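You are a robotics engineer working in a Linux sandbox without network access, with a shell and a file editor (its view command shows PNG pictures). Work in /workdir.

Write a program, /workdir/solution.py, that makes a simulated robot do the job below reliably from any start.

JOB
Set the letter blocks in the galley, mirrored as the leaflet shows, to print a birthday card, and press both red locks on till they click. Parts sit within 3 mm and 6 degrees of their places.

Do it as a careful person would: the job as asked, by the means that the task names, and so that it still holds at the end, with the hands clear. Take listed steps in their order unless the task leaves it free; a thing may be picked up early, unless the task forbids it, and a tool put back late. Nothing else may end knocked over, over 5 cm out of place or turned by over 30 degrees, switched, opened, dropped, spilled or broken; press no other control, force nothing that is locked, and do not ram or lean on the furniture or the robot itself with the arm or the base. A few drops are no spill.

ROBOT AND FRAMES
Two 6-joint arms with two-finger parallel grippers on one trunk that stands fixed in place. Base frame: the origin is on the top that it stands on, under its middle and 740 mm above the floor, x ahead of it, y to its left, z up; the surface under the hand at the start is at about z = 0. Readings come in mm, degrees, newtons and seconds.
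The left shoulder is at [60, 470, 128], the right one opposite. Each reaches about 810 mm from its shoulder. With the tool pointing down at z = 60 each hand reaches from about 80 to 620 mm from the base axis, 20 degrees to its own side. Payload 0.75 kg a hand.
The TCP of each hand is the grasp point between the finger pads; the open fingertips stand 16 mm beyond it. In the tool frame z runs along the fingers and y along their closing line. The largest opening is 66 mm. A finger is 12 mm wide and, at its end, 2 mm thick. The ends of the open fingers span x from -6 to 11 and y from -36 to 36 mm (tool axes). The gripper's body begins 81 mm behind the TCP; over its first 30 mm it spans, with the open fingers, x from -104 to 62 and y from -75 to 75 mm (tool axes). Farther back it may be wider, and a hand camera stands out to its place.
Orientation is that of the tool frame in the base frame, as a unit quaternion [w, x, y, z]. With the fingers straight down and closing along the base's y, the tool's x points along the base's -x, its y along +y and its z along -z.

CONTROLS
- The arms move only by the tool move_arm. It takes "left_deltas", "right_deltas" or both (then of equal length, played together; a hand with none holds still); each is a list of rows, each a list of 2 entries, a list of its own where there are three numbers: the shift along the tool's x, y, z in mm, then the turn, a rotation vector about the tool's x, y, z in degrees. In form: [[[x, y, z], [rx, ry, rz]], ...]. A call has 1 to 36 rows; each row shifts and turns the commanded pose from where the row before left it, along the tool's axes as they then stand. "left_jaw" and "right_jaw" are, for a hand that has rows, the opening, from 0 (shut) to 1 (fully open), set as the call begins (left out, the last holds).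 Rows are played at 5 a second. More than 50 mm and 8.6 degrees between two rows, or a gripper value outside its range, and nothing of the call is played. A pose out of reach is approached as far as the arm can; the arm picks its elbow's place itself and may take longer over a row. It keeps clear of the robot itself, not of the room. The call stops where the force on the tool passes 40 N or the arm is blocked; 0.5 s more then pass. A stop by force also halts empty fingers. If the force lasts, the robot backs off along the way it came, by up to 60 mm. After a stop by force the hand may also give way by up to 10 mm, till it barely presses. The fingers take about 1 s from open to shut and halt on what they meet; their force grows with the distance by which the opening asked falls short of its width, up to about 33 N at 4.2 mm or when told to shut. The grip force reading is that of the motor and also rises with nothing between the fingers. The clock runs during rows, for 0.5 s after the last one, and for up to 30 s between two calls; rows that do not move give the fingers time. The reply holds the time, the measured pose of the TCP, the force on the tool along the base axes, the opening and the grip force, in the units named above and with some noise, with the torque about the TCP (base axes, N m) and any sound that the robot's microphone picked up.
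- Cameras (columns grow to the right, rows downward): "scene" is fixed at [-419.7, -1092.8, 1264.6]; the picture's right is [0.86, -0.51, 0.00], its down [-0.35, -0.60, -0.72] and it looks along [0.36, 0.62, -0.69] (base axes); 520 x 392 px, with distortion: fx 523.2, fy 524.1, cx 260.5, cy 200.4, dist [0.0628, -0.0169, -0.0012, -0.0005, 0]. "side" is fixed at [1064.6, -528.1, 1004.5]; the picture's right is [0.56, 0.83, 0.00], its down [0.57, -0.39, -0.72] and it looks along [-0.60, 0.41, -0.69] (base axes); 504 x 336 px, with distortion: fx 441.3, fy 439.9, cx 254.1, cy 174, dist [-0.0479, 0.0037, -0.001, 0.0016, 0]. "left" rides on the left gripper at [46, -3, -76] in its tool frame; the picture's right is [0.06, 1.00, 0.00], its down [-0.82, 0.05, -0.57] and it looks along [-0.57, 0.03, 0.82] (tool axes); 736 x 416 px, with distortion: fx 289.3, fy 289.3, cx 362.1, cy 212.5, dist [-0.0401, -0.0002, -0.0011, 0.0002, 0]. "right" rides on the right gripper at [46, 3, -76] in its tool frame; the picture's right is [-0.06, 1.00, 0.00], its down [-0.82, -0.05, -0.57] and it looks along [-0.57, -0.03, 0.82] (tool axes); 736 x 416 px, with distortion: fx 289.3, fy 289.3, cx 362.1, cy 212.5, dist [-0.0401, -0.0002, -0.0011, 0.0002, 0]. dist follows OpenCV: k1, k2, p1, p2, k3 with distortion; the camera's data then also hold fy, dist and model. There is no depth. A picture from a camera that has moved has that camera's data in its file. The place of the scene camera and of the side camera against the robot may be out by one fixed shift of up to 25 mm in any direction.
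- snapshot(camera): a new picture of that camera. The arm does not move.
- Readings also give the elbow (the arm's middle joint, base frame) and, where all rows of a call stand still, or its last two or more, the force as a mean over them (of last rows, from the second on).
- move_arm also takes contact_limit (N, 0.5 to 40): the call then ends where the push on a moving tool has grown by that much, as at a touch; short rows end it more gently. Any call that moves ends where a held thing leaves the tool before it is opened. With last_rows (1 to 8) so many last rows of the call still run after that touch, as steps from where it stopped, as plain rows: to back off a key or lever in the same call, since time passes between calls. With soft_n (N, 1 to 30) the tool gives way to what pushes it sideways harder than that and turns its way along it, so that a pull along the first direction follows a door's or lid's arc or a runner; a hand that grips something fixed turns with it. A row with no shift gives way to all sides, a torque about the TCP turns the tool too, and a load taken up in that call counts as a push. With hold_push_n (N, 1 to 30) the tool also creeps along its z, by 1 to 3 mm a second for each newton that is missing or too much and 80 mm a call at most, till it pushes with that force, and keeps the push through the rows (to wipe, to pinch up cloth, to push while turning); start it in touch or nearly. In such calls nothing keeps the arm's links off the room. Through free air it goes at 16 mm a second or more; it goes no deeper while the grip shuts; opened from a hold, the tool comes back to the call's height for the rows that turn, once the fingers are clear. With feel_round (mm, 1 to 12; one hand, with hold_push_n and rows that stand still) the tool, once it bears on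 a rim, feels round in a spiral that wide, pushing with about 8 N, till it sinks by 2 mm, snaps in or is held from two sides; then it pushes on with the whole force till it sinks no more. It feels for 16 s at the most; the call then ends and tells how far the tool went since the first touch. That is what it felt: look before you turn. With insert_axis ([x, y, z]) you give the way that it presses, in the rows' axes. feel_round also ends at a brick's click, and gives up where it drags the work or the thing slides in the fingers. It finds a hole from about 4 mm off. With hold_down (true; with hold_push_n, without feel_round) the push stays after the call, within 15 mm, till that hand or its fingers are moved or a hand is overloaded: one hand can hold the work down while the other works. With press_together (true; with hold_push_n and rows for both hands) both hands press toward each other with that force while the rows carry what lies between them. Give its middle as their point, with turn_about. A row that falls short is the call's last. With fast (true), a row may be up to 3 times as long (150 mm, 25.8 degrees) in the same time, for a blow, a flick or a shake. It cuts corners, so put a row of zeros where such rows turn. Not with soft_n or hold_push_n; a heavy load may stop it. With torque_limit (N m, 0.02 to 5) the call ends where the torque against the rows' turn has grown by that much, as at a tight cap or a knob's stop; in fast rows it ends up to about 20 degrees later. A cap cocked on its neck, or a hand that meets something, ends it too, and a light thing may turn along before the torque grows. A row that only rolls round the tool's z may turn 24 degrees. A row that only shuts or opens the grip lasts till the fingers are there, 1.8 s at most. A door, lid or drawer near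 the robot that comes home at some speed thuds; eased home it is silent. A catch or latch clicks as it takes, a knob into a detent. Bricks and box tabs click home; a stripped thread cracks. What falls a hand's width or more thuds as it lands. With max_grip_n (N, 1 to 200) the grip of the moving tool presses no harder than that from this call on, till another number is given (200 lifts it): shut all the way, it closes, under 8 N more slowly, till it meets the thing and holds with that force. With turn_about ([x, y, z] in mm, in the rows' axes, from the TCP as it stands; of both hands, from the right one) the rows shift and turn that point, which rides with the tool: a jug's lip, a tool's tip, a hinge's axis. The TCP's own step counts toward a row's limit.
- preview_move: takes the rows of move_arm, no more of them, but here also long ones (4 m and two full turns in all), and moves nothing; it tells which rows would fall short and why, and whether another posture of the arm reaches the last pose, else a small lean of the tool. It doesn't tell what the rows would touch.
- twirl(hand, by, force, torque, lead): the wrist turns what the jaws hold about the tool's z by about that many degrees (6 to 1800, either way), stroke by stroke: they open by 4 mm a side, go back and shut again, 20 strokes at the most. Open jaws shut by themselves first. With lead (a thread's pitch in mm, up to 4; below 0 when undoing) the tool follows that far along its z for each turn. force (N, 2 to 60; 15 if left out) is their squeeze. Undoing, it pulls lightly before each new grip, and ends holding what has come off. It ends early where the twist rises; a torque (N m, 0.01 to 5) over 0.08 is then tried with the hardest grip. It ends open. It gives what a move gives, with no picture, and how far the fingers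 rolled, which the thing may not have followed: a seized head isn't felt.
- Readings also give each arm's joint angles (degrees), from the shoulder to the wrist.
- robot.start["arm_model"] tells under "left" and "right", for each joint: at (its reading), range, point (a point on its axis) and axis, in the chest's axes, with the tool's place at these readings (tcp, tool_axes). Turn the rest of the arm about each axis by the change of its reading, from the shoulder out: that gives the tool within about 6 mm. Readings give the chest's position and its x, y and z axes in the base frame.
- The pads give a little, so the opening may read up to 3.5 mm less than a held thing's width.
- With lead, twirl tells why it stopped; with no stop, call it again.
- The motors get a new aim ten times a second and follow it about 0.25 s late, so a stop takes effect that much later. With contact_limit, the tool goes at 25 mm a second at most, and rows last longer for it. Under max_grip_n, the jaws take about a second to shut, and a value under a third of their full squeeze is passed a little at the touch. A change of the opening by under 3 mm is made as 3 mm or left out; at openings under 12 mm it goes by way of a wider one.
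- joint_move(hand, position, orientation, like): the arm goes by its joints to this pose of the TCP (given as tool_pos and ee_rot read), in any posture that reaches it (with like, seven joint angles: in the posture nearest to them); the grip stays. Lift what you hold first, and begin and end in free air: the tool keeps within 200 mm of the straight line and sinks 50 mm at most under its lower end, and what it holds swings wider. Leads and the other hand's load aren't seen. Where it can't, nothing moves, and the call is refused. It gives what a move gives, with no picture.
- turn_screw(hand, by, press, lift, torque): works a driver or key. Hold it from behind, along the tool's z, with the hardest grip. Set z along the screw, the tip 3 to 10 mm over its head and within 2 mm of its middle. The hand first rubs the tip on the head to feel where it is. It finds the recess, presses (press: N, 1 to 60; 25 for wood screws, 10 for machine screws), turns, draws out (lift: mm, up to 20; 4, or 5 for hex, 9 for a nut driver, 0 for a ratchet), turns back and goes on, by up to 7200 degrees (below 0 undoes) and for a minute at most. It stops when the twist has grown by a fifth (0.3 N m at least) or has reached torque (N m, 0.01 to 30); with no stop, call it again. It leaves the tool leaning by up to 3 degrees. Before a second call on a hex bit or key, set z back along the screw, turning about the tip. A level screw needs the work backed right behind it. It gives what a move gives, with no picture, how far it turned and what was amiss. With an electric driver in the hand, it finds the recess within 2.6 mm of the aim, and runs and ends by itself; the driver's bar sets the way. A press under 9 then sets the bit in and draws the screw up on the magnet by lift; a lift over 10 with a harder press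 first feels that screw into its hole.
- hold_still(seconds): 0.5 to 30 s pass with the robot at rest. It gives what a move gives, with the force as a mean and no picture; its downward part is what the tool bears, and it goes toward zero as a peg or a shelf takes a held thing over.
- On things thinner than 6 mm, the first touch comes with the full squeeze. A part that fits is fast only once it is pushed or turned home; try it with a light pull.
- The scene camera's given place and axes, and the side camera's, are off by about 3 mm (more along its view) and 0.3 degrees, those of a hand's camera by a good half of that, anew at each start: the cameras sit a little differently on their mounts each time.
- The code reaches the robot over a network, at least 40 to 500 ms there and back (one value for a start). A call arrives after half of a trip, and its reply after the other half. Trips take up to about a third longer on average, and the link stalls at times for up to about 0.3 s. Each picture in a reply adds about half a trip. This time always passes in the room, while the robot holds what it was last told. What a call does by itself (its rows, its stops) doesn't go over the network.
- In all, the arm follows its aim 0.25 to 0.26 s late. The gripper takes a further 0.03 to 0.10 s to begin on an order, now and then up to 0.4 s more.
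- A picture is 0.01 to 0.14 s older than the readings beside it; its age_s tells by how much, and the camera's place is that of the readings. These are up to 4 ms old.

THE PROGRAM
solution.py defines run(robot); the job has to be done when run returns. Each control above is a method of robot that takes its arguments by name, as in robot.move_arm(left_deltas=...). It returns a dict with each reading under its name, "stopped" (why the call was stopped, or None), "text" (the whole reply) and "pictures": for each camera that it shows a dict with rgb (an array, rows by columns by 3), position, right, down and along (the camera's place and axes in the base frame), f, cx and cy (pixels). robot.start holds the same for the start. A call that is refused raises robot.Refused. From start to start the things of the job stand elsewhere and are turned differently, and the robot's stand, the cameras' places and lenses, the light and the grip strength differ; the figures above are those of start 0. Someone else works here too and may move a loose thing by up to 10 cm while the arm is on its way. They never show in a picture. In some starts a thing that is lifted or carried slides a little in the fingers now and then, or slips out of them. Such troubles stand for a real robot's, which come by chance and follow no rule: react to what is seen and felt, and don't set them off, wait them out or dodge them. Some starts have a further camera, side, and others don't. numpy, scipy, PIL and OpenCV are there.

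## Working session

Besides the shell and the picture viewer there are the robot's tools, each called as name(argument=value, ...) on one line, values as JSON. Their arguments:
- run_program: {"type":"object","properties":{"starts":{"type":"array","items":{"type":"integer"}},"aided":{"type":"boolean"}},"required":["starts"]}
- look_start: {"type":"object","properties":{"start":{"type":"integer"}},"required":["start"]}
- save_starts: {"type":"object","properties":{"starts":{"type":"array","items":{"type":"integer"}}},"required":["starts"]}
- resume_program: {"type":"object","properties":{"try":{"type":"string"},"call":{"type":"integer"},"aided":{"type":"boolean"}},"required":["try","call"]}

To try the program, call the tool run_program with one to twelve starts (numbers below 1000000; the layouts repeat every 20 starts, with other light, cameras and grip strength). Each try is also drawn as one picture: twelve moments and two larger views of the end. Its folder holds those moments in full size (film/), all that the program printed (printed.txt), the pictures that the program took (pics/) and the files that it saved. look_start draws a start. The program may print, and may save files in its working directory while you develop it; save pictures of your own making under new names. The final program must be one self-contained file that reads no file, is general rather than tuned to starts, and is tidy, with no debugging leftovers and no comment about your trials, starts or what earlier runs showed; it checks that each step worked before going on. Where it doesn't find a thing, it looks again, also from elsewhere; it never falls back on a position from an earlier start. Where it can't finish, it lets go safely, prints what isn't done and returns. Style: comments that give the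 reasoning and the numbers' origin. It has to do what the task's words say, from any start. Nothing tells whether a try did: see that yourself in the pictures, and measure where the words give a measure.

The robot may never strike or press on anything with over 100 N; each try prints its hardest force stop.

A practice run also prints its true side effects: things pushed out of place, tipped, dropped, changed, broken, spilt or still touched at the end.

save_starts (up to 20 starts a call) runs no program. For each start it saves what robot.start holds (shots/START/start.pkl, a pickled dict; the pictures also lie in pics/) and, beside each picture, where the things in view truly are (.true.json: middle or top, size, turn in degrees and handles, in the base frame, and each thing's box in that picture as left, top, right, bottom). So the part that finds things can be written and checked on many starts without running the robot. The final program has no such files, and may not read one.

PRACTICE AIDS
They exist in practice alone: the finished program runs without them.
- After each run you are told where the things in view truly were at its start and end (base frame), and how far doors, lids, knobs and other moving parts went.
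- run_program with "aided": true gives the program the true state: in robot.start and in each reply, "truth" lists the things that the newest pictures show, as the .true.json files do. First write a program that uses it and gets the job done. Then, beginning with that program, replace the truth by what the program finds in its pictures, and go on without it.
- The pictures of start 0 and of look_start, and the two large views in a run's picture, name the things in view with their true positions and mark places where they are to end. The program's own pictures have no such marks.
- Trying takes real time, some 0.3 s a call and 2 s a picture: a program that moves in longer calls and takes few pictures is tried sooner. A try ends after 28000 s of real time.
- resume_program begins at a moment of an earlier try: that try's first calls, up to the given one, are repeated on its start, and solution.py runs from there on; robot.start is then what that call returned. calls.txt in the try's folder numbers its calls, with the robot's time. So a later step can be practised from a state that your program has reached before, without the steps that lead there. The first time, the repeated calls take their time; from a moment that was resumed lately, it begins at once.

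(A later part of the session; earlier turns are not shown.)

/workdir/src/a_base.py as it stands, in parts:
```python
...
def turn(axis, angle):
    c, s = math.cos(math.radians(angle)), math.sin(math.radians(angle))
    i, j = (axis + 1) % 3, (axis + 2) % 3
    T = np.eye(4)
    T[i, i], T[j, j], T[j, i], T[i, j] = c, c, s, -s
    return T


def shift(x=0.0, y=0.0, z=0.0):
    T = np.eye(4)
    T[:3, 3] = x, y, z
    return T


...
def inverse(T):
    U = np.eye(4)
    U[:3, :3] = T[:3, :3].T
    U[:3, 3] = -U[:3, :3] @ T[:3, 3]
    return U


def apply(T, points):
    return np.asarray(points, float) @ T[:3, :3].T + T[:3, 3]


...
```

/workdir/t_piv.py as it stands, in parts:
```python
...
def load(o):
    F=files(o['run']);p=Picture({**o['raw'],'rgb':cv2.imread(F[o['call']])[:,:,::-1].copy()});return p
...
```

run_program(starts=[300,301,302,303,304,305,306,307,308,309,310,311])

```text
start 300: the program ran to its end; ended at 803 s after 719 calls; force stops 0; side effects: none; picture: runs/030_start300/film.png
truly, at the start (base frame, mm): type galley middle [269.0, -50.0, 10.0], turned 154.0 degrees; letter h block middle [257.0, 177.0, 17.0], turned 24.0 degrees; letter a block middle [329.0, 327.0, 17.0], turned 25.0 degrees; letter p block middle [386.0, -256.0, 17.0], turned 109.0 degrees; letter p block middle [290.0, -224.0, 17.0], turned -146.0 degrees; letter y block middle [298.0, 247.0, 17.0], turned 8.0 degrees; letter b block middle [298.0, -309.0, 17.0], turned 178.0 degrees; letter i block middle [397.0, -350.0, 17.0], turned 94.0 degrees; letter r block middle [457.0, 365.0, 12.0], turned 100.0 degrees; letter t block middle [254.0, 355.0, 17.0], turned -114.0 degrees; letter h block middle [289.0, -404.0, 17.0], turned 108.0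 degrees; letter d block middle [346.0, -386.0, 17.0], turned 107.0 degrees; letter a block middle [328.0, 160.0, 17.0], turned 150.0 degrees; letter y block middle [394.0, 265.0, 17.0], turned -132.0 degrees; line lock middle [455.0, 114.0, 13.0], turned 52.0 degrees; line lock middle [243.0, -343.0, 18.0], turned 150.0 degrees
truly, at the end (base frame, mm): type galley middle [268.0, -52.0, 10.0], turned 153.0 degrees; letter h block middle [200.0, -49.0, 18.0], turned 153.0 degrees; letter a block middle [319.0, -45.0, 18.0], turned 153.0 degrees; letter p block middle [246.0, -73.0, 18.0], turned 153.0 degrees; letter p block middle [266.0, -83.0, 18.0], turned 153.0 degrees; letter y block middle [289.0, -94.0, 18.0], turned 153.0 degrees; letter b block middle [197.0, 17.0, 18.0], turned 153.0 degrees; letter i block middle [213.0, 9.0, 18.0], turned 153.0 degrees; letter r block middle [230.0, 1.0, 18.0], turned 153.0 degrees; letter t block middle [250.0, -10.0, 18.0], turned 153.0 degrees; letter h block middle [271.0, -21.0, 18.0], turned 153.0 degrees; letter d block middle [294.0, -33.0, 18.0], turned 153.0 degrees; letter a block middle [224.0, -61.0, 18.0], turned 153.0 degrees; letter y block middle [344.0, -57.0, 18.0], turned 153.0 degrees; line lock middle [367.0, -69.0, 19.0], turned -156.0 degrees; line lock middle [313.0, -107.0, 19.0], turned -59.0 degrees
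Both words are set and both locks have clicked.

start 301: the program ran to its end; ended at 1206 s after 793 calls; force stops 0; side effects: none; picture: runs/030_start301/film.png
truly, at the start (base frame, mm): type galley middle [333.0, -78.0, 10.0], turned -172.0 degrees; letter h block middle [304.0, 157.0, 17.0], turned 97.0 degrees; letter a block middle [354.0, 304.0, 17.0], turned -23.0 degrees; letter p block middle [268.0, -427.0, 17.0], turned 178.0 degrees; letter p block middle [263.0, -296.0, 17.0], turned -4.0 degrees; letter y block middle [354.0, 208.0, 17.0], turned 4.0 degrees; letter b block middle [378.0, -246.0, 17.0], turned 101.0 degrees; letter i block middle [398.0, -344.0, 17.0], turned 13.0 degrees; letter r block middle [243.0, 92.0, 17.0], turned 92.0 degrees; letter t block middle [285.0, 314.0, 17.0], turned 94.0 degrees; letter h block middle [408.0, -502.0, 12.0], turned -96.0 degrees; letter d block middle [196.0, -424.0, 12.0], turned 104.0 degrees; letter a block middle [269.0, 221.0, 17.0], turned -146.0 degrees; letter y block middle [383.0, 92.0, 17.0], turned -4.0 degrees; line lock middle [459.0, 192.0, 13.0], turned -24.0 degrees; line lock middle [311.0, -378.0, 18.0], turned 132.0 degrees
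truly, at the end (base frame, mm): type galley middle [333.0, -78.0, 10.0], turned -173.0 degrees; letter h block middle [318.0, -50.0, 18.0], turned -173.0 degrees; letter a block middle [301.0, -111.0, 18.0], turned -173.0 degrees; letter p block middle [349.0, -105.0, 18.0], turned -173.0 degrees; letter p block middle [326.0, -108.0, 18.0], turned -173.0 degrees; letter y block middle [397.0, -40.0, 18.0], turned -173.0 degrees; letter b block middle [235.0, -62.0, 18.0], turned -173.0 degrees; letter i block middle [253.0, -59.0, 18.0], turned 7.0 degrees; letter r block middle [271.0, -56.0, 18.0], turned -173.0 degrees; letter t block middle [294.0, -53.0, 18.0], turned -173.0 degrees; letter h block middle [275.0, -115.0, 18.0], turned 7.0 degrees; letter d block middle [343.0, -48.0, 18.0], turned -173.0 degrees; letter a block middle [369.0, -43.0, 18.0], turned -173.0 degrees; letter y block middle [374.0, -102.0, 18.0], turned -173.0 degrees; line lock middle [424.0, -36.0, 19.0], turned -77.0 degrees; line lock middle [401.0, -98.0, 19.0], turned -40.0 degrees
Both words are set and both locks have clicked.

start 302: the program ran to its end; ended at 794 s after 649 calls; force stops 0; side effects: none; picture: runs/030_start302/film.png
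truly, at the start (base frame, mm): type galley middle [203.0, 14.0, 10.0], turned -17.0 degrees; letter h block middle [171.0, 171.0, 17.0], turned -59.0 degrees; letter a block middle [275.0, 369.0, 17.0], turned -146.0 degrees; letter p block middle [328.0, -200.0, 17.0], turned 37.0 degrees; letter p block middle [231.0, -193.0, 17.0], turned 44.0 degrees; letter y block middle [271.0, 216.0, 17.0], turned 151.0 degrees; letter b block middle [333.0, -323.0, 17.0], turned -39.0 degrees; letter i block middle [347.0, -372.0, 17.0], turned -105.0 degrees; letter r block middle [326.0, 187.0, 17.0], turned 177.0 degrees; letter t block middle [221.0, 331.0, 17.0], turned -11.0 degrees; letter h block middle [408.0, -283.0, 12.0], turned 156.0 degrees; letter d block middle [191.0, -367.0, 17.0], turned -73.0 degrees; letter a block middle [345.0, 435.0, 12.0], turned 11.0 degrees; letter y block middle [298.0, 274.0, 17.0], turned 1.0 degrees; line lock middle [195.0, 274.0, 18.0], turned 175.0 degrees; line lock middle [189.0, -292.0, 18.0], turned -122.0 degrees
truly, at the end (base frame, mm): type galley middle [202.0, 11.0, 10.0], turned -17.0 degrees; letter h block middle [271.0, 21.0, 18.0], turned 163.0 degrees; letter a block middle [245.0, 28.0, 18.0], turned -17.0 degrees; letter p block middle [221.0, 35.0, 18.0], turned -17.0 degrees; letter p block middle [199.0, 42.0, 18.0], turned -17.0 degrees; letter y block middle [175.0, 50.0, 18.0], turned -17.0 degrees; letter b block middle [285.0, -45.0, 18.0], turned -17.0 degrees; letter i block middle [268.0, -40.0, 18.0], turned 163.0 degrees; letter r block middle [250.0, -34.0, 18.0], turned -17.0 degrees; letter t block middle [228.0, -27.0, 18.0], turned -17.0 degrees; letter h block middle [205.0,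 -21.0, 18.0], turned -17.0 degrees; letter d block middle [180.0, -14.0, 18.0], turned -17.0 degrees; letter a block middle [155.0, -5.0, 18.0], turned -17.0 degrees; letter y block middle [128.0, 3.0, 18.0], turned -17.0 degrees; line lock middle [149.0, 57.0, 19.0], turned 155.0 degrees; line lock middle [102.0, 11.0, 19.0], turned -137.0 degrees
Both words are set and both locks have clicked.

start 303: the program ran to its end; ended at 1501 s after 978 calls; force stops 0; side effects: none; picture: runs/030_start303/film.png
truly, at the start (base frame, mm): type galley middle [338.0, -114.0, 10.0], turned -14.0 degrees; letter h block middle [387.0, 197.0, 17.0], turned -164.0 degrees; letter a block middle [362.0, 310.0, 17.0], turned 87.0 degrees; letter p block middle [192.0, -373.0, 12.0], turned 143.0 degrees; letter p block middle [274.0, -298.0, 17.0], turned 59.0 degrees; letter y block middle [318.0, 261.0, 17.0], turned 173.0 degrees; letter b block middle [394.0, -332.0, 17.0], turned -5.0 degrees; letter i block middle [462.0, -376.0, 6.0], turned -40.0 degrees; letter r block middle [244.0, 142.0, 17.0], turned 138.0 degrees; letter t block middle [362.0, 129.0, 17.0], turned 95.0 degrees; letter h block middle [292.0, -451.0, 17.0], turned -30.0 degrees; letter d block middle [378.0, -251.0, 17.0], turned 11.0 degrees; letter a block middle [458.0, 136.0, 12.0], turned -137.0 degrees; letter y block middle [339.0, 198.0, 17.0], turned -179.0 degrees; line lock middle [198.0, 82.0, 13.0], turned 134.0 degrees; line lock middle [283.0, -398.0, 18.0], turned -179.0 degrees
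truly, at the end (base frame, mm): type galley middle [338.0, -114.0, 10.0], turned -14.0 degrees; letter h block middle [342.0, -145.0, 18.0], turned 166.0 degrees; letter a block middle [292.0, -132.0, 18.0], turned -14.0 degrees; letter p block middle [333.0, -83.0, 18.0], turned -14.0 degrees; letter p block middle [356.0, -89.0, 18.0], turned -14.0 degrees; letter y block middle [264.0, -125.0, 18.0], turned -14.0 degrees; letter b block middle [423.0, -166.0, 18.0], turned -14.0 degrees; letter i block middle [406.0, -162.0, 18.0], turned 166.0 degrees; letter r block middle [388.0, -157.0, 18.0], turned -14.0 degrees; letter t block middle [365.0, -151.0, 18.0], turned -14.0 degrees; letter h block middle [406.0, -101.0, 18.0], turned 166.0 degrees; letter d block middle [317.0, -139.0, 18.0], turned -14.0 degrees; letter a block middle [380.0, -95.0, 18.0], turned -14.0 degrees; letter y block middle [309.0, -77.0, 18.0], turned -14.0 degrees; line lock middle [238.0, -118.0, 19.0], turned 30.0 degrees; line lock middle [283.0, -70.0, 19.0], turned 166.0 degrees
Both words are set and both locks have clicked.

start 304: the program ran to its end; ended at 1022 s after 725 calls; force stops 0; side effects: none; picture: runs/030_start304/film.png
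truly, at the start (base frame, mm): type galley middle [271.0, 59.0, 10.0], turned 162.0 degrees; letter h block middle [312.0, 215.0, 17.0], turned -150.0 degrees; letter a block middle [462.0, 349.0, 12.0], turned 114.0 degrees; letter p block middle [269.0, -328.0, 17.0], turned 14.0 degrees; letter p block middle [369.0, -78.0, 12.0], turned -71.0 degrees; letter y block middle [347.0, 382.0, 17.0], turned 32.0 degrees; letter b block middle [386.0, -228.0, 17.0], turned -162.0 degrees; letter i block middle [389.0, -409.0, 12.0], turned -166.0 degrees; letter r block middle [395.0, 406.0, 17.0], turned 179.0 degrees; letter t block middle [272.0, 406.0, 17.0], turned -174.0 degrees; letter h block middle [457.0, -219.0, 12.0], turned 1.0 degrees; letter d block middle [404.0, -324.0, 17.0], turned 18.0 degrees; letter a block middle [461.0, 293.0, 12.0], turned 116.0 degrees; letter y block middle [399.0, 244.0, 17.0], turned -112.0 degrees; line lock middle [233.0, 347.0, 18.0], turned 111.0 degrees; line lock middle [331.0, -273.0, 18.0], turned -167.0 degrees
truly, at the end (base frame, mm): type galley middle [271.0, 57.0, 10.0], turned 163.0 degrees; letter h block middle [268.0, 89.0, 18.0], turned -17.0 degrees; letter a block middle [318.0, 73.0, 18.0], turned 163.0 degrees; letter p block middle [274.0, 26.0, 18.0], turned 163.0 degrees; letter p block middle [252.0, 32.0, 18.0], turned 163.0 degrees; letter y block middle [298.0, 19.0, 18.0], turned 163.0 degrees; letter b block middle [189.0, 114.0, 18.0], turned 163.0 degrees; letter i block middle [206.0, 108.0, 18.0], turned -17.0 degrees; letter r block middle [223.0, 103.0, 18.0], turned 163.0 degrees; letter t block middle [246.0, 96.0, 18.0], turned 163.0 degrees; letter h block middle [202.0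, 48.0, 18.0], turned 163.0 degrees; letter d block middle [293.0, 81.0, 18.0], turned 163.0 degrees; letter a block middle [228.0, 41.0, 18.0], turned 163.0 degrees; letter y block middle [345.0, 65.0, 18.0], turned 162.0 degrees; line lock middle [371.0, 56.0, 19.0], turned -87.0 degrees; line lock middle [324.0, 10.0, 19.0], turned -6.0 degrees
Both words are set and both locks have clicked.

start 305: the program ran to its end; ended at 891 s after 769 calls; force stops 0; side effects: none; picture: runs/030_start305/film.png
truly, at the start (base frame, mm): type galley middle [293.0, 69.0, 10.0], turned 172.0 degrees; letter h block middle [284.0, 242.0, 17.0], turned -26.0 degrees; letter a block middle [407.0, 290.0, 17.0], turned -90.0 degrees; letter p block middle [456.0, -389.0, 12.0], turned -80.0 degrees; letter p block middle [346.0, -167.0, 17.0], turned -158.0 degrees; letter y block middle [387.0, 384.0, 17.0], turned 109.0 degrees; letter b block middle [456.0, -280.0, 12.0], turned 0.0 degrees; letter i block middle [378.0, -367.0, 17.0], turned -67.0 degrees; letter r block middle [458.0, 286.0, 12.0], turned 162.0 degrees; letter t block middle [243.0, 390.0, 17.0], turned 58.0 degrees; letter h block middle [396.0, -309.0, 17.0], turned 40.0 degrees; letter d block middle [332.0, -224.0, 17.0], turned 118.0 degrees; letter a block middle [388.0, 230.0, 17.0], turned 127.0 degrees; letter y block middle [459.0, 406.0, 12.0], turned -43.0 degrees; line lock middle [308.0, 371.0, 18.0], turned -107.0 degrees; line lock middle [274.0, -409.0, 13.0], turned -104.0 degrees
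truly, at the end (base frame, mm): type galley middle [293.0, 68.0, 10.0], turned 172.0 degrees; letter h block middle [286.0, 98.0, 18.0], turned -8.0 degrees; letter a block middle [253.0, 44.0, 18.0], turned 172.0 degrees; letter p block middle [278.0, 40.0, 18.0], turned 172.0 degrees; letter p block middle [301.0, 37.0, 18.0], turned 172.0 degrees; letter y block middle [326.0, 34.0, 18.0], turned 171.0 degrees; letter b block middle [203.0, 110.0, 18.0], turned 172.0 degrees; letter i block middle [221.0, 107.0, 18.0], turned -8.0 degrees; letter r block middle [239.0, 105.0, 18.0], turned 172.0 degrees; letter t block middle [262.0, 102.0, 18.0], turned 172.0 degrees; letter h block middle [227.0, 47.0, 18.0], turned 172.0 degrees; letter d block middle [311.0, 95.0, 18.0], turned 172.0 degrees; letter a block middle [337.0, 91.0, 18.0], turned 172.0 degrees; letter y block middle [364.0, 87.0, 18.0], turned 172.0 degrees; line lock middle [353.0, 30.0, 19.0], turned 65.0 degrees; line lock middle [392.0, 83.0, 19.0], turned 38.0 degrees
Both words are set and both locks have clicked.

start 306: the program ran to its end; ended at 1073 s after 746 calls; force stops 0; side effects: none; picture: runs/030_start306/film.png
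truly, at the start (base frame, mm): type galley middle [263.0, 64.0, 10.0], turned -177.0 degrees; letter h block middle [323.0, 273.0, 17.0], turned 117.0 degrees; letter a block middle [284.0, 335.0, 17.0], turned -26.0 degrees; letter p block middle [407.0, -346.0, 12.0], turned 142.0 degrees; letter p block middle [207.0, -108.0, 17.0], turned 144.0 degrees; letter y block middle [270.0, 445.0, 17.0], turned 144.0 degrees; letter b block middle [404.0, -246.0, 12.0], turned -148.0 degrees; letter i block middle [237.0, -360.0, 12.0], turned -34.0 degrees; letter r block middle [225.0, 286.0, 17.0], turned -30.0 degrees; letter t block middle [218.0, 443.0, 17.0], turned 15.0 degrees; letter h block middle [407.0, -89.0, 12.0], turned -13.0 degrees; letter d block middle [284.0, -229.0, 17.0], turned 124.0 degrees; letter a block middle [157.0, 200.0, 12.0], turned 93.0 degrees; letter y block middle [408.0, 330.0, 12.0], turned -165.0 degrees; line lock middle [189.0, 378.0, 18.0], turned -95.0 degrees; line lock middle [201.0, -268.0, 18.0], turned -67.0 degrees
truly, at the end (base frame, mm): type galley middle [263.0, 64.0, 10.0], turned -176.0 degrees; letter h block middle [250.0, 93.0, 18.0], turned -176.0 degrees; letter a block middle [229.0, 33.0, 18.0], turned -176.0 degrees; letter p block middle [254.0, 34.0, 18.0], turned -176.0 degrees; letter p block middle [277.0, 36.0, 18.0], turned -176.0 degrees; letter y block middle [329.0, 98.0, 18.0], turned -176.0 degrees; letter b block middle [166.0, 87.0, 18.0], turned -176.0 degrees; letter i block middle [184.0, 88.0, 18.0], turned -176.0 degrees; letter r block middle [202.0, 90.0, 18.0], turned -176.0 degrees; letter t block middle [226.0, 91.0, 18.0], turned -176.0 degrees; letter h block middle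 [202.0, 31.0, 18.0], turned 4.0 degrees; letter d block middle [276.0, 95.0, 18.0], turned -176.0 degrees; letter a block middle [302.0, 96.0, 18.0], turned -176.0 degrees; letter y block middle [302.0, 38.0, 18.0], turned -176.0 degrees; line lock middle [329.0, 40.0, 19.0], turned 119.0 degrees; line lock middle [357.0, 100.0, 19.0], turned 116.0 degrees
Both words are set and both locks have clicked.

start 307: the program ran to its end; ended at 878 s after 735 calls; force stops 0; side effects: none; picture: runs/030_start307/film.png
truly, at the start (base frame, mm): type galley middle [298.0, -17.0, 10.0], turned -34.0 degrees; letter h block middle [457.0, 195.0, 12.0], turned 48.0 degrees; letter a block middle [252.0, 252.0, 17.0], turned 123.0 degrees; letter p block middle [408.0, -351.0, 17.0], turned 89.0 degrees; letter p block middle [324.0, -216.0, 17.0], turned 84.0 degrees; letter y block middle [274.0, 172.0, 17.0], turned 9.0 degrees; letter b block middle [385.0, -198.0, 17.0], turned 23.0 degrees; letter i block middle [348.0, -257.0, 17.0], turned 95.0 degrees; letter r block middle [323.0, 294.0, 17.0], turned -179.0 degrees; letter t block middle [246.0, 320.0, 17.0], turned 157.0 degrees; letter h block middle [288.0, -396.0, 17.0], turned -166.0 degrees; letter d block middle [350.0, -362.0, 17.0], turned -31.0 degrees; letter a block middle [401.0, 202.0, 17.0], turned 157.0 degrees; letter y block middle [340.0, 186.0, 17.0], turned 66.0 degrees; line lock middle [324.0, 361.0, 18.0], turned 10.0 degrees; line lock middle [293.0, -289.0, 18.0], turned 178.0 degrees
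truly, at the end (base frame, mm): type galley middle [298.0, -18.0, 10.0], turned -34.0 degrees; letter h block middle [291.0, -48.0, 18.0], turned -34.0 degrees; letter a block middle [344.0, -14.0, 18.0], turned -34.0 degrees; letter p block middle [323.0, 0.0, 18.0], turned -34.0 degrees; letter p block middle [304.0, 13.0, 18.0], turned -34.0 degrees; letter y block middle [225.0, -2.0, 18.0], turned -34.0 degrees; letter b block middle [360.0, -95.0, 18.0], turned -34.0 degrees; letter i block middle [345.0, -85.0, 18.0], turned -34.0 degrees; letter r block middle [330.0, -74.0, 18.0], turned -34.0 degrees; letter t block middle [311.0, -61.0, 18.0], turned -34.0 degrees; letter h block middle [366.0, -29.0, 18.0], turned 146.0 degrees; letter d block middle [270.0, -34.0, 18.0], turned -34.0 degrees; letter a block middle [248.0, -18.0, 18.0], turned -35.0 degrees; letter y block middle [284.0, 28.0, 18.0], turned -34.0 degrees; line lock middle [261.0, 43.0, 19.0], turned -25.0 degrees; line lock middle [203.0, 13.0, 19.0], turned 144.0 degrees
Both words are set and both locks have clicked.

start 308: the program ran to its end; ended at 1025 s after 711 calls; force stops 0; side effects: none; picture: runs/030_start308/film.png
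truly, at the start (base frame, mm): type galley middle [289.0, 60.0, 10.0], turned -170.0 degrees; letter h block middle [408.0, 308.0, 12.0], turned -172.0 degrees; letter a block middle [219.0, 369.0, 17.0], turned 167.0 degrees; letter p block middle [230.0, -295.0, 17.0], turned -23.0 degrees; letter p block middle [302.0, -135.0, 17.0], turned -41.0 degrees; letter y block middle [343.0, 427.0, 17.0], turned -91.0 degrees; letter b block middle [260.0, -360.0, 12.0], turned 108.0 degrees; letter i block middle [397.0, -196.0, 12.0], turned -157.0 degrees; letter r block middle [220.0, 256.0, 17.0], turned 24.0 degrees; letter t block middle [199.0, 202.0, 12.0], turned 89.0 degrees; letter h block middle [336.0, -297.0, 17.0], turned 100.0 degrees; letter d block middle [258.0, -186.0, 17.0], turned 5.0 degrees; letter a block middle [274.0, 359.0, 17.0], turned -33.0 degrees; letter y block middle [408.0, 206.0, 12.0], turned 31.0 degrees; line lock middle [272.0, 464.0, 18.0], turned -128.0 degrees; line lock middle [206.0, -158.0, 18.0], turned 146.0 degrees
truly, at the end (base frame, mm): type galley middle [289.0, 59.0, 10.0], turned -170.0 degrees; letter h block middle [273.0, 86.0, 18.0], turned 10.0 degrees; letter a block middle [259.0, 25.0, 18.0], turned -170.0 degrees; letter p block middle [284.0, 28.0, 18.0], turned -170.0 degrees; letter p block middle [306.0, 33.0, 18.0], turned -170.0 degrees; letter y block middle [330.0, 38.0, 18.0], turned -170.0 degrees; letter b block middle [190.0, 71.0, 18.0], turned -170.0 degrees; letter i block middle [208.0, 74.0, 18.0], turned -170.0 degrees; letter r block middle [226.0, 78.0, 18.0], turned -170.0 degrees; letter t block middle [249.0, 82.0, 18.0], turned -170.0 degrees; letter h block middle [232.0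, 19.0, 18.0], turned -170.0 degrees; letter d block middle [298.0, 91.0, 18.0], turned -170.0 degrees; letter a block middle [324.0, 95.0, 18.0], turned -170.0 degrees; letter y block middle [351.0, 100.0, 18.0], turned -170.0 degrees; line lock middle [358.0, 42.0, 19.0], turned 62.0 degrees; line lock middle [378.0, 105.0, 19.0], turned -23.0 degrees
Both words are set and both locks have clicked.

start 309: the program ran to its end; ended at 776 s after 659 calls; force stops 0; side effects: none; picture: runs/030_start309/film.png
truly, at the start (base frame, mm): type galley middle [278.0, 15.0, 10.0], turned -4.0 degrees; letter h block middle [194.0, 298.0, 17.0], turned 37.0 degrees; letter a block middle [279.0, 177.0, 17.0], turned 61.0 degrees; letter p block middle [240.0, -315.0, 17.0], turned 175.0 degrees; letter p block middle [253.0, -202.0, 17.0], turned -103.0 degrees; letter y block middle [275.0, 250.0, 17.0], turned -94.0 degrees; letter b block middle [397.0, -457.0, 12.0], turned -173.0 degrees; letter i block middle [342.0, -412.0, 17.0], turned -128.0 degrees; letter r block middle [292.0, 309.0, 17.0], turned 3.0 degrees; letter t block middle [364.0, 263.0, 17.0], turned -160.0 degrees; letter h block middle [242.0, -262.0, 17.0], turned 51.0 degrees; letter d block middle [342.0, -365.0, 17.0], turned 2.0 degrees; letter a block middle [409.0, 206.0, 12.0], turned -5.0 degrees; letter y block middle [187.0, 146.0, 17.0], turned 19.0 degrees; line lock middle [272.0, 355.0, 18.0], turned -14.0 degrees; line lock middle [232.0, -458.0, 13.0], turned -135.0 degrees
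truly, at the end (base frame, mm): type galley middle [278.0, 15.0, 10.0], turned -4.0 degrees; letter h block middle [343.0, 39.0, 18.0], turned -4.0 degrees; letter a block middle [316.0, 42.0, 18.0], turned -4.0 degrees; letter p block middle [268.0, 44.0, 18.0], turned -5.0 degrees; letter p block middle [291.0, 43.0, 18.0], turned -4.0 degrees; letter y block middle [208.0, -9.0, 18.0], turned -4.0 degrees; letter b block middle [371.0, -21.0, 18.0], turned -4.0 degrees; letter i block middle [353.0, -20.0, 18.0], turned 176.0 degrees; letter r block middle [334.0, -18.0, 18.0], turned -4.0 degrees; letter t block middle [311.0, -16.0, 18.0], turned -4.0 degrees; letter h block middle [287.0, -15.0, 18.0], turned -4.0 degrees; letter d block middle [262.0, -14.0, 18.0], turned -4.0 degrees; letter a block middle [235.0, -11.0, 18.0], turned -4.0 degrees; letter y block middle [243.0, 47.0, 18.0], turned -4.0 degrees; line lock middle [216.0, 49.0, 19.0], turned -18.0 degrees; line lock middle [180.0, -7.0, 19.0], turned -139.0 degrees
Both words are set and both locks have clicked.

start 310: the program ran to its end; ended at 831 s after 644 calls; force stops 0; side effects: none; picture: runs/030_start310/film.png
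truly, at the start (base frame, mm): type galley middle [316.0, -20.0, 10.0], turned 176.0 degrees; letter h block middle [371.0, 205.0, 17.0], turned 91.0 degrees; letter a block middle [393.0, 378.0, 17.0], turned -96.0 degrees; letter p block middle [403.0, -218.0, 17.0], turned 28.0 degrees; letter p block middle [291.0, -174.0, 17.0], turned -45.0 degrees; letter y block middle [355.0, 305.0, 17.0], turned -106.0 degrees; letter b block middle [331.0, -325.0, 17.0], turned -15.0 degrees; letter i block middle [253.0, -308.0, 17.0], turned 164.0 degrees; letter r block middle [194.0, 151.0, 12.0], turned 8.0 degrees; letter t block middle [265.0, 345.0, 17.0], turned 110.0 degrees; letter h block middle [395.0, -354.0, 17.0], turned 13.0 degrees; letter d block middle [357.0, -272.0, 17.0], turned 1.0 degrees; letter a block middle [315.0, 224.0, 17.0], turned -118.0 degrees; letter y block middle [268.0, 398.0, 17.0], turned 138.0 degrees; line lock middle [458.0, 252.0, 13.0], turned -159.0 degrees; line lock middle [261.0, -369.0, 18.0], turned -82.0 degrees
truly, at the end (base frame, mm): type galley middle [316.0, -20.0, 10.0], turned 176.0 degrees; letter h block middle [306.0, 10.0, 18.0], turned 176.0 degrees; letter a block middle [358.0, 7.0, 18.0], turned 176.0 degrees; letter p block middle [303.0, -48.0, 18.0], turned 176.0 degrees; letter p block middle [326.0, -50.0, 18.0], turned 176.0 degrees; letter y block middle [351.0, -51.0, 18.0], turned 176.0 degrees; letter b block middle [223.0, 15.0, 18.0], turned 176.0 degrees; letter i block middle [241.0, 14.0, 18.0], turned 176.0 degrees; letter r block middle [259.0, 13.0, 18.0], turned 176.0 degrees; letter t block middle [282.0, 11.0, 18.0], turned 176.0 degrees; letter h block middle [252.0, -45.0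, 18.0], turned 176.0 degrees; letter d block middle [332.0, 8.0, 18.0], turned 176.0 degrees; letter a block middle [278.0, -46.0, 18.0], turned 176.0 degrees; letter y block middle [386.0, 5.0, 18.0], turned 176.0 degrees; line lock middle [414.0, 3.0, 19.0], turned -69.0 degrees; line lock middle [379.0, -53.0, 19.0], turned 93.0 degrees
Both words are set and both locks have clicked.

start 311: the program ran to its end; ended at 932 s after 800 calls; force stops 0; side effects: none; picture: runs/030_start311/film.png
truly, at the start (base frame, mm): type galley middle [326.0, 90.0, 10.0], turned 8.0 degrees; letter h block middle [184.0, 277.0, 12.0], turned 11.0 degrees; letter a block middle [387.0, 375.0, 17.0], turned -108.0 degrees; letter p block middle [193.0, -238.0, 12.0], turned -20.0 degrees; letter p block middle [262.0, -52.0, 17.0], turned 92.0 degrees; letter y block middle [451.0, 266.0, 12.0], turned 174.0 degrees; letter b block middle [453.0, -100.0, 12.0], turned 91.0 degrees; letter i block middle [244.0, -247.0, 17.0], turned 86.0 degrees; letter r block middle [289.0, 479.0, 17.0], turned 41.0 degrees; letter t block middle [236.0, 391.0, 17.0], turned 23.0 degrees; letter h block middle [287.0, -118.0, 17.0], turned 10.0 degrees; letter d block middle [401.0, -143.0, 17.0], turned 139.0 degrees; letter a block middle [458.0, 427.0, 12.0], turned 30.0 degrees; letter y block middle [305.0, 393.0, 17.0], turned -45.0 degrees; line lock middle [389.0, 312.0, 18.0], turned 54.0 degrees; line lock middle [275.0, -204.0, 18.0], turned -65.0 degrees
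truly, at the end (base frame, mm): type galley middle [326.0, 90.0, 10.0], turned 7.0 degrees; letter h block middle [385.0, 127.0, 18.0], turned 8.0 degrees; letter a block middle [290.0, 56.0, 18.0], turned 7.0 degrees; letter p block middle [310.0, 117.0, 18.0], turned 8.0 degrees; letter p block middle [333.0, 120.0, 18.0], turned 8.0 degrees; letter y block middle [263.0, 53.0, 18.0], turned 7.0 degrees; letter b block middle [424.0, 74.0, 18.0], turned 7.0 degrees; letter i block middle [407.0, 72.0, 18.0], turned -173.0 degrees; letter r block middle [388.0, 69.0, 18.0], turned 7.0 degrees; letter t block middle [365.0, 66.0, 18.0], turned 7.0 degrees; letter h block middle [341.0, 63.0, 18.0], turned 7.0 degrees; letter d block middle [316.0, 60.0, 18.0], turned 7.0 degrees; letter a block middle [358.0, 124.0, 18.0], turned 8.0 degrees; letter y block middle [286.0, 114.0, 18.0], turned 8.0 degrees; line lock middle [235.0, 49.0, 19.0], turned 59.0 degrees; line lock middle [259.0, 110.0, 19.0], turned -62.0 degrees
Both words are set and both locks have clicked.
```

View /workdir/runs/030_start303/film.png

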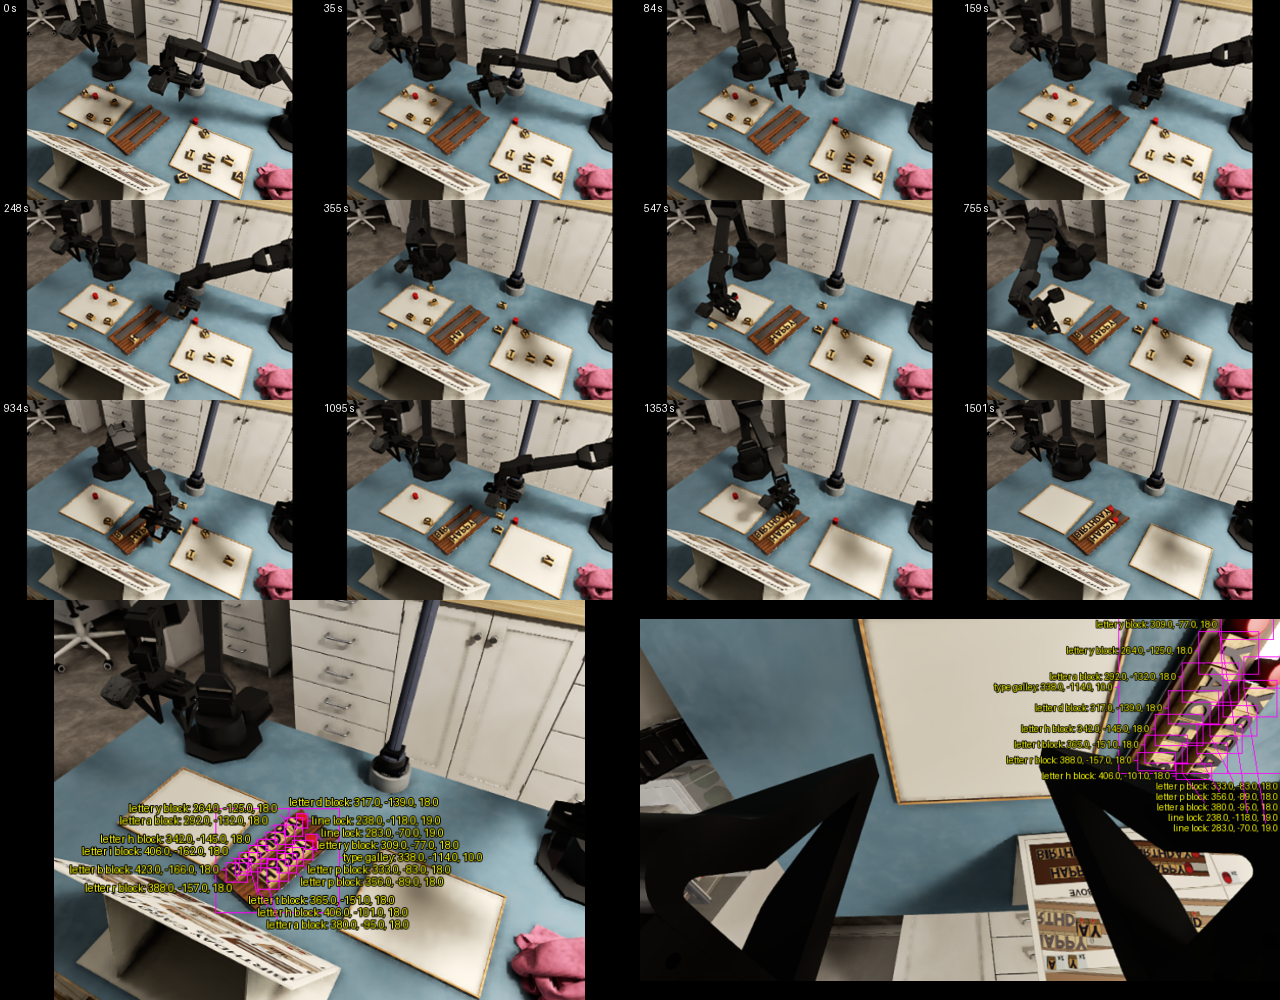

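```bash
cd /workdir && cat >> ver.py <<'EOF'
print('residuals along / across the channel after refining the rounded galley turn on the lines themselves')
R=[]
for k,s in D.items():
    g,r=s.split('|');gx,gy,ga=map(float,g.split());P=np.array([list(map(float,p.split())) for p in r.split(';')]);best=None
    for da in np.arange(-.5,.51,.05):
        G=S.inverse(S.shift(gx,gy)@S.turn(2,ga+da));res=np.zeros((15,2))
        for kind,p in zip(kinds,P):
            l=S.apply(G,(*p[:2],0))[:2];d,i=min((np.hypot(*(l-q.T[:2,3])),i) for i,q in enumerate(places) if q.kind==kind);res[i]=l-places[i].T[:2,3]
        c=np.square(res[:,1]).sum()
        if best is None or c<best[0]:best=c,res
    R.append(best[1]);print(k,np.round(best[1][:,0],1).tolist(),f'max {np.hypot(*best[1].T).max():.1f}')
R=np.array(R);print('mean x',np.round(R[:,:,0].mean(0),1));print('mean y',np.round(R[:,:,1].mean(0),1))
EOF
python3 ver.py | tail -15; head -5 runs/030_start303/calls.txt | cut -c1-200; cat runs/030_*/calls.txt | awk '{print $2,$3,$4}' | sed 's/[0-9.]*//g' | sort | uniq -c | sort -rn | head
```

```text
301 [-0.2, 0.5, 0.7, 0.5, 0.3, -0.3, -0.1, 0.3, 0.5, 0.6, 1.5, 1.8, 1.0, 0.4, 0.7] max 2.0
302 [0.5, 0.7, 1.0, 0.9, 0.7, 0.4, 1.1, 0.7, 1.0, 1.5, 1.6, 1.8, 1.0, 1.1, 0.7] max 2.0
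303 [0.1, 0.4, 1.0, 0.3, 0.5, -0.1, 0.9, 0.8, 0.5, 1.0, 1.3, 2.0, 0.5, 1.0, 0.6] max 2.0
304 [0.6, 0.7, 0.5, 0.7, 0.7, -0.0, 0.4, 1.3, 0.7, 1.8, 1.6, 2.1, 1.3, 0.5, 0.7] max 2.1
305 [-0.1, 0.7, 0.8, 0.6, 0.4, -0.4, -0.2, 0.3, 0.5, 0.5, 1.3, 1.7, 1.8, 0.5, 0.5] max 1.8
306 [0.5, 0.5, 0.8, 0.8, 0.7, -0.1, 0.3, 0.8, 0.2, 0.4, 0.3, 1.0, 1.3, 1.0, 0.2] max 1.4
307 [-0.3, 0.1, 0.3, 0.2, 0.3, -0.6, -0.3, -0.2, 0.2, 0.6, 1.3, 0.9, 0.2, 0.2, 0.5] max 1.3
308 [0.7, 0.0, 0.3, 0.7, 1.2, -0.1, 0.1, 0.3, 0.4, 0.3, 0.8, 1.2, 1.1, 0.3, 0.6] max 1.7
309 [0.5, 0.4, 0.8, 0.8, 0.6, 0.0, 0.4, -0.0, 0.3, 0.5, 1.5, 1.1, 1.4, 0.9, 0.3] max 1.8
310 [-0.2, 0.8, 1.1, 1.0, 1.0, -0.3, 0.0, 0.7, 1.0, 1.2, 1.1, 1.9, 1.2, 0.3, 0.0] max 1.9
311 [0.8, 0.6, 0.7, 0.5, 1.3, -0.3, 1.0, 0.4, 0.6, 0.7, 1.5, 1.9, 2.2, 1.4, 0.8] max 2.2
mean x [ 0.2  0.4  0.7  0.6  0.7 -0.2  0.3  0.4  0.5  0.8  1.2  1.4  1.   0.6
  0.5]
mean y [ 0.1 -0.3 -0.  -0.2 -0.2 -0.1 -0.1 -0.3 -0.1 -0.2 -0.3 -0.1 -0.1 -0.2
 -0.1]
1 2.6 s joint_move
2 4.2 s joint_move
3 4.6 s preview_move
4 6.5 s move_arm
5 6.8 s snapshot
   5519  s move_arm
   2104  s snapshot
   1281  s preview_move
     24  s joint_move
```

```bash
cd /workdir && ls shots/0 shots/0/pics 2>/dev/null; python3 - <<'EOF'
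import json,glob
f=sorted(glob.glob('/workdir/shots/0/**/*.true.json',recursive=True))[0];d=json.load(open(f));print(f,type(d));print(json.dumps(d)[:900])
EOF
```

```text
shots/0:
pics
start.pkl

shots/0/pics:
000_left.json
000_left.png
000_left.true.json
000_right.json
000_right.png
000_right.true.json
000_scene.json
000_scene.png
000_scene.true.json
000_side.json
000_side.png
000_side.true.json
/workdir/shots/0/pics/000_left.true.json <class 'dict'>
{"time_s": 0.0, "things": [{"name": "type galley", "centre": [269.0, -50.0, 10.0], "size": [248.0, 120.0, 20.0], "yaw": 154.0, "tilt": 0, "foot_top_z": [0.0, 20.0], "box": [138, -21, 331, 127]}, {"name": "letter h block", "centre": [257.0, 177.0, 17.0], "size": [26.0, 34.0, 23.0], "yaw": 24.0, "tilt": 0, "foot_top_z": [5.0, 28.0]}, {"name": "letter a block", "centre": [329.0, 327.0, 17.0], "size": [28.0, 34.0, 23.0], "yaw": 25.0, "tilt": 0, "foot_top_z": [5.0, 28.0], "box": [665, 18, 736, 75]}, {"name": "letter p block", "centre": [386.0, -256.0, 17.0], "size": [23.0, 34.0, 23.0], "yaw": 109.0, "tilt": 0, "foot_top_z": [5.0, 28.0], "box": [16, 83, 84, 136]}, {"name": "letter p block", "centre": [290.0, -224.0, 17.0], "size": [23.0, 34.0, 23.0], "yaw": -146.0, "tilt": 0, "foot_top_z": [5.0, 28.0], "box": [-5, -7, 44, 14]}, {"name": "letter y block", "centre": [298.0, 247.0, 17.0], "size":
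```

```bash
cd /workdir && python3 - <<'EOF'
import pickle
s=pickle.load(open('shots/0/start.pkl','rb'));m=s['arm_model']['left']
J=m['joints'] if isinstance(m,dict) and 'joints' in m else m
print([ (j.get('range'),j.get('at')) for j in J] if isinstance(J,list) else {k:(v if k!='joints' else '') for k,v in m.items()})
EOF
grep -n -i -E "trial|start [0-9]|earlier run|debug|TODO|practice|truth|open\(|pickle" solution.py | cut -c1-140
```

```text
{'at': [56.54, 44.52, 0.0, 24.26, 0.07, 112.67, 56.05], 'range': [[-175.0, 175.0], [-104.0, 70.0], [0.0, 0.0], [2.0, 178.0], [-175.0, 175.0], [-105.0, 126.0], [-175.0, 175.0]], 'point': [[60.0, 470.0, -48.0], [60.0, 470.0, 0.0], [60.0, 470.0, 0.0], [199.4, 259.1, 172.2], [302.2, 103.6, 244.6], [353.6, 25.8, 280.8], [352.0, 28.0, 176.1]], 'axis': [[0.0, 0.0, -1.0], [0.8342, 0.5514, 0.0], [0.0, 0.0, 0.0], [0.8342, 0.5514, 0.0], [-0.514, 0.7776, -0.3621], [0.8345, 0.551, -0.0012], [0.0149, -0.0204, 0.9997]], 'slides': [False, False, False, False, False, False, False], 'tcp': [350.7, 29.9, 81.1], 'tool_axes': [[-0.9999, 0.0081, 0.0143], [0.0084, 0.9998, 0.0203], [-0.0141, 0.0204, -0.9997]]}
609:        best, trials = table.max(0), []
612:            if len(trials) == 3 or best[t] < best.max() - 0.2:
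614:            if all(letter != other or abs((angle - turned + 180) % 360 - 180) > 40 for other, turned, _ in trials):
615:                trials.append((letter, angle, t))
616:        refined = [refine(letter, *near[table[:, t].argmax()], angle, best[t]) for letter, angle, t in trials]
692:        trials = offset + step * np.array(list(itertools.product(range(-n, n + 1), repeat=3)))
693:        u = picture.project(apply(tool, trials[:, None] + points))
695:        offset = trials[np.sum((outside - inside) / (outside + inside + 40), 1).argmax()]
1602:            # The first fits were linearised far from the truth; go over them again.
```

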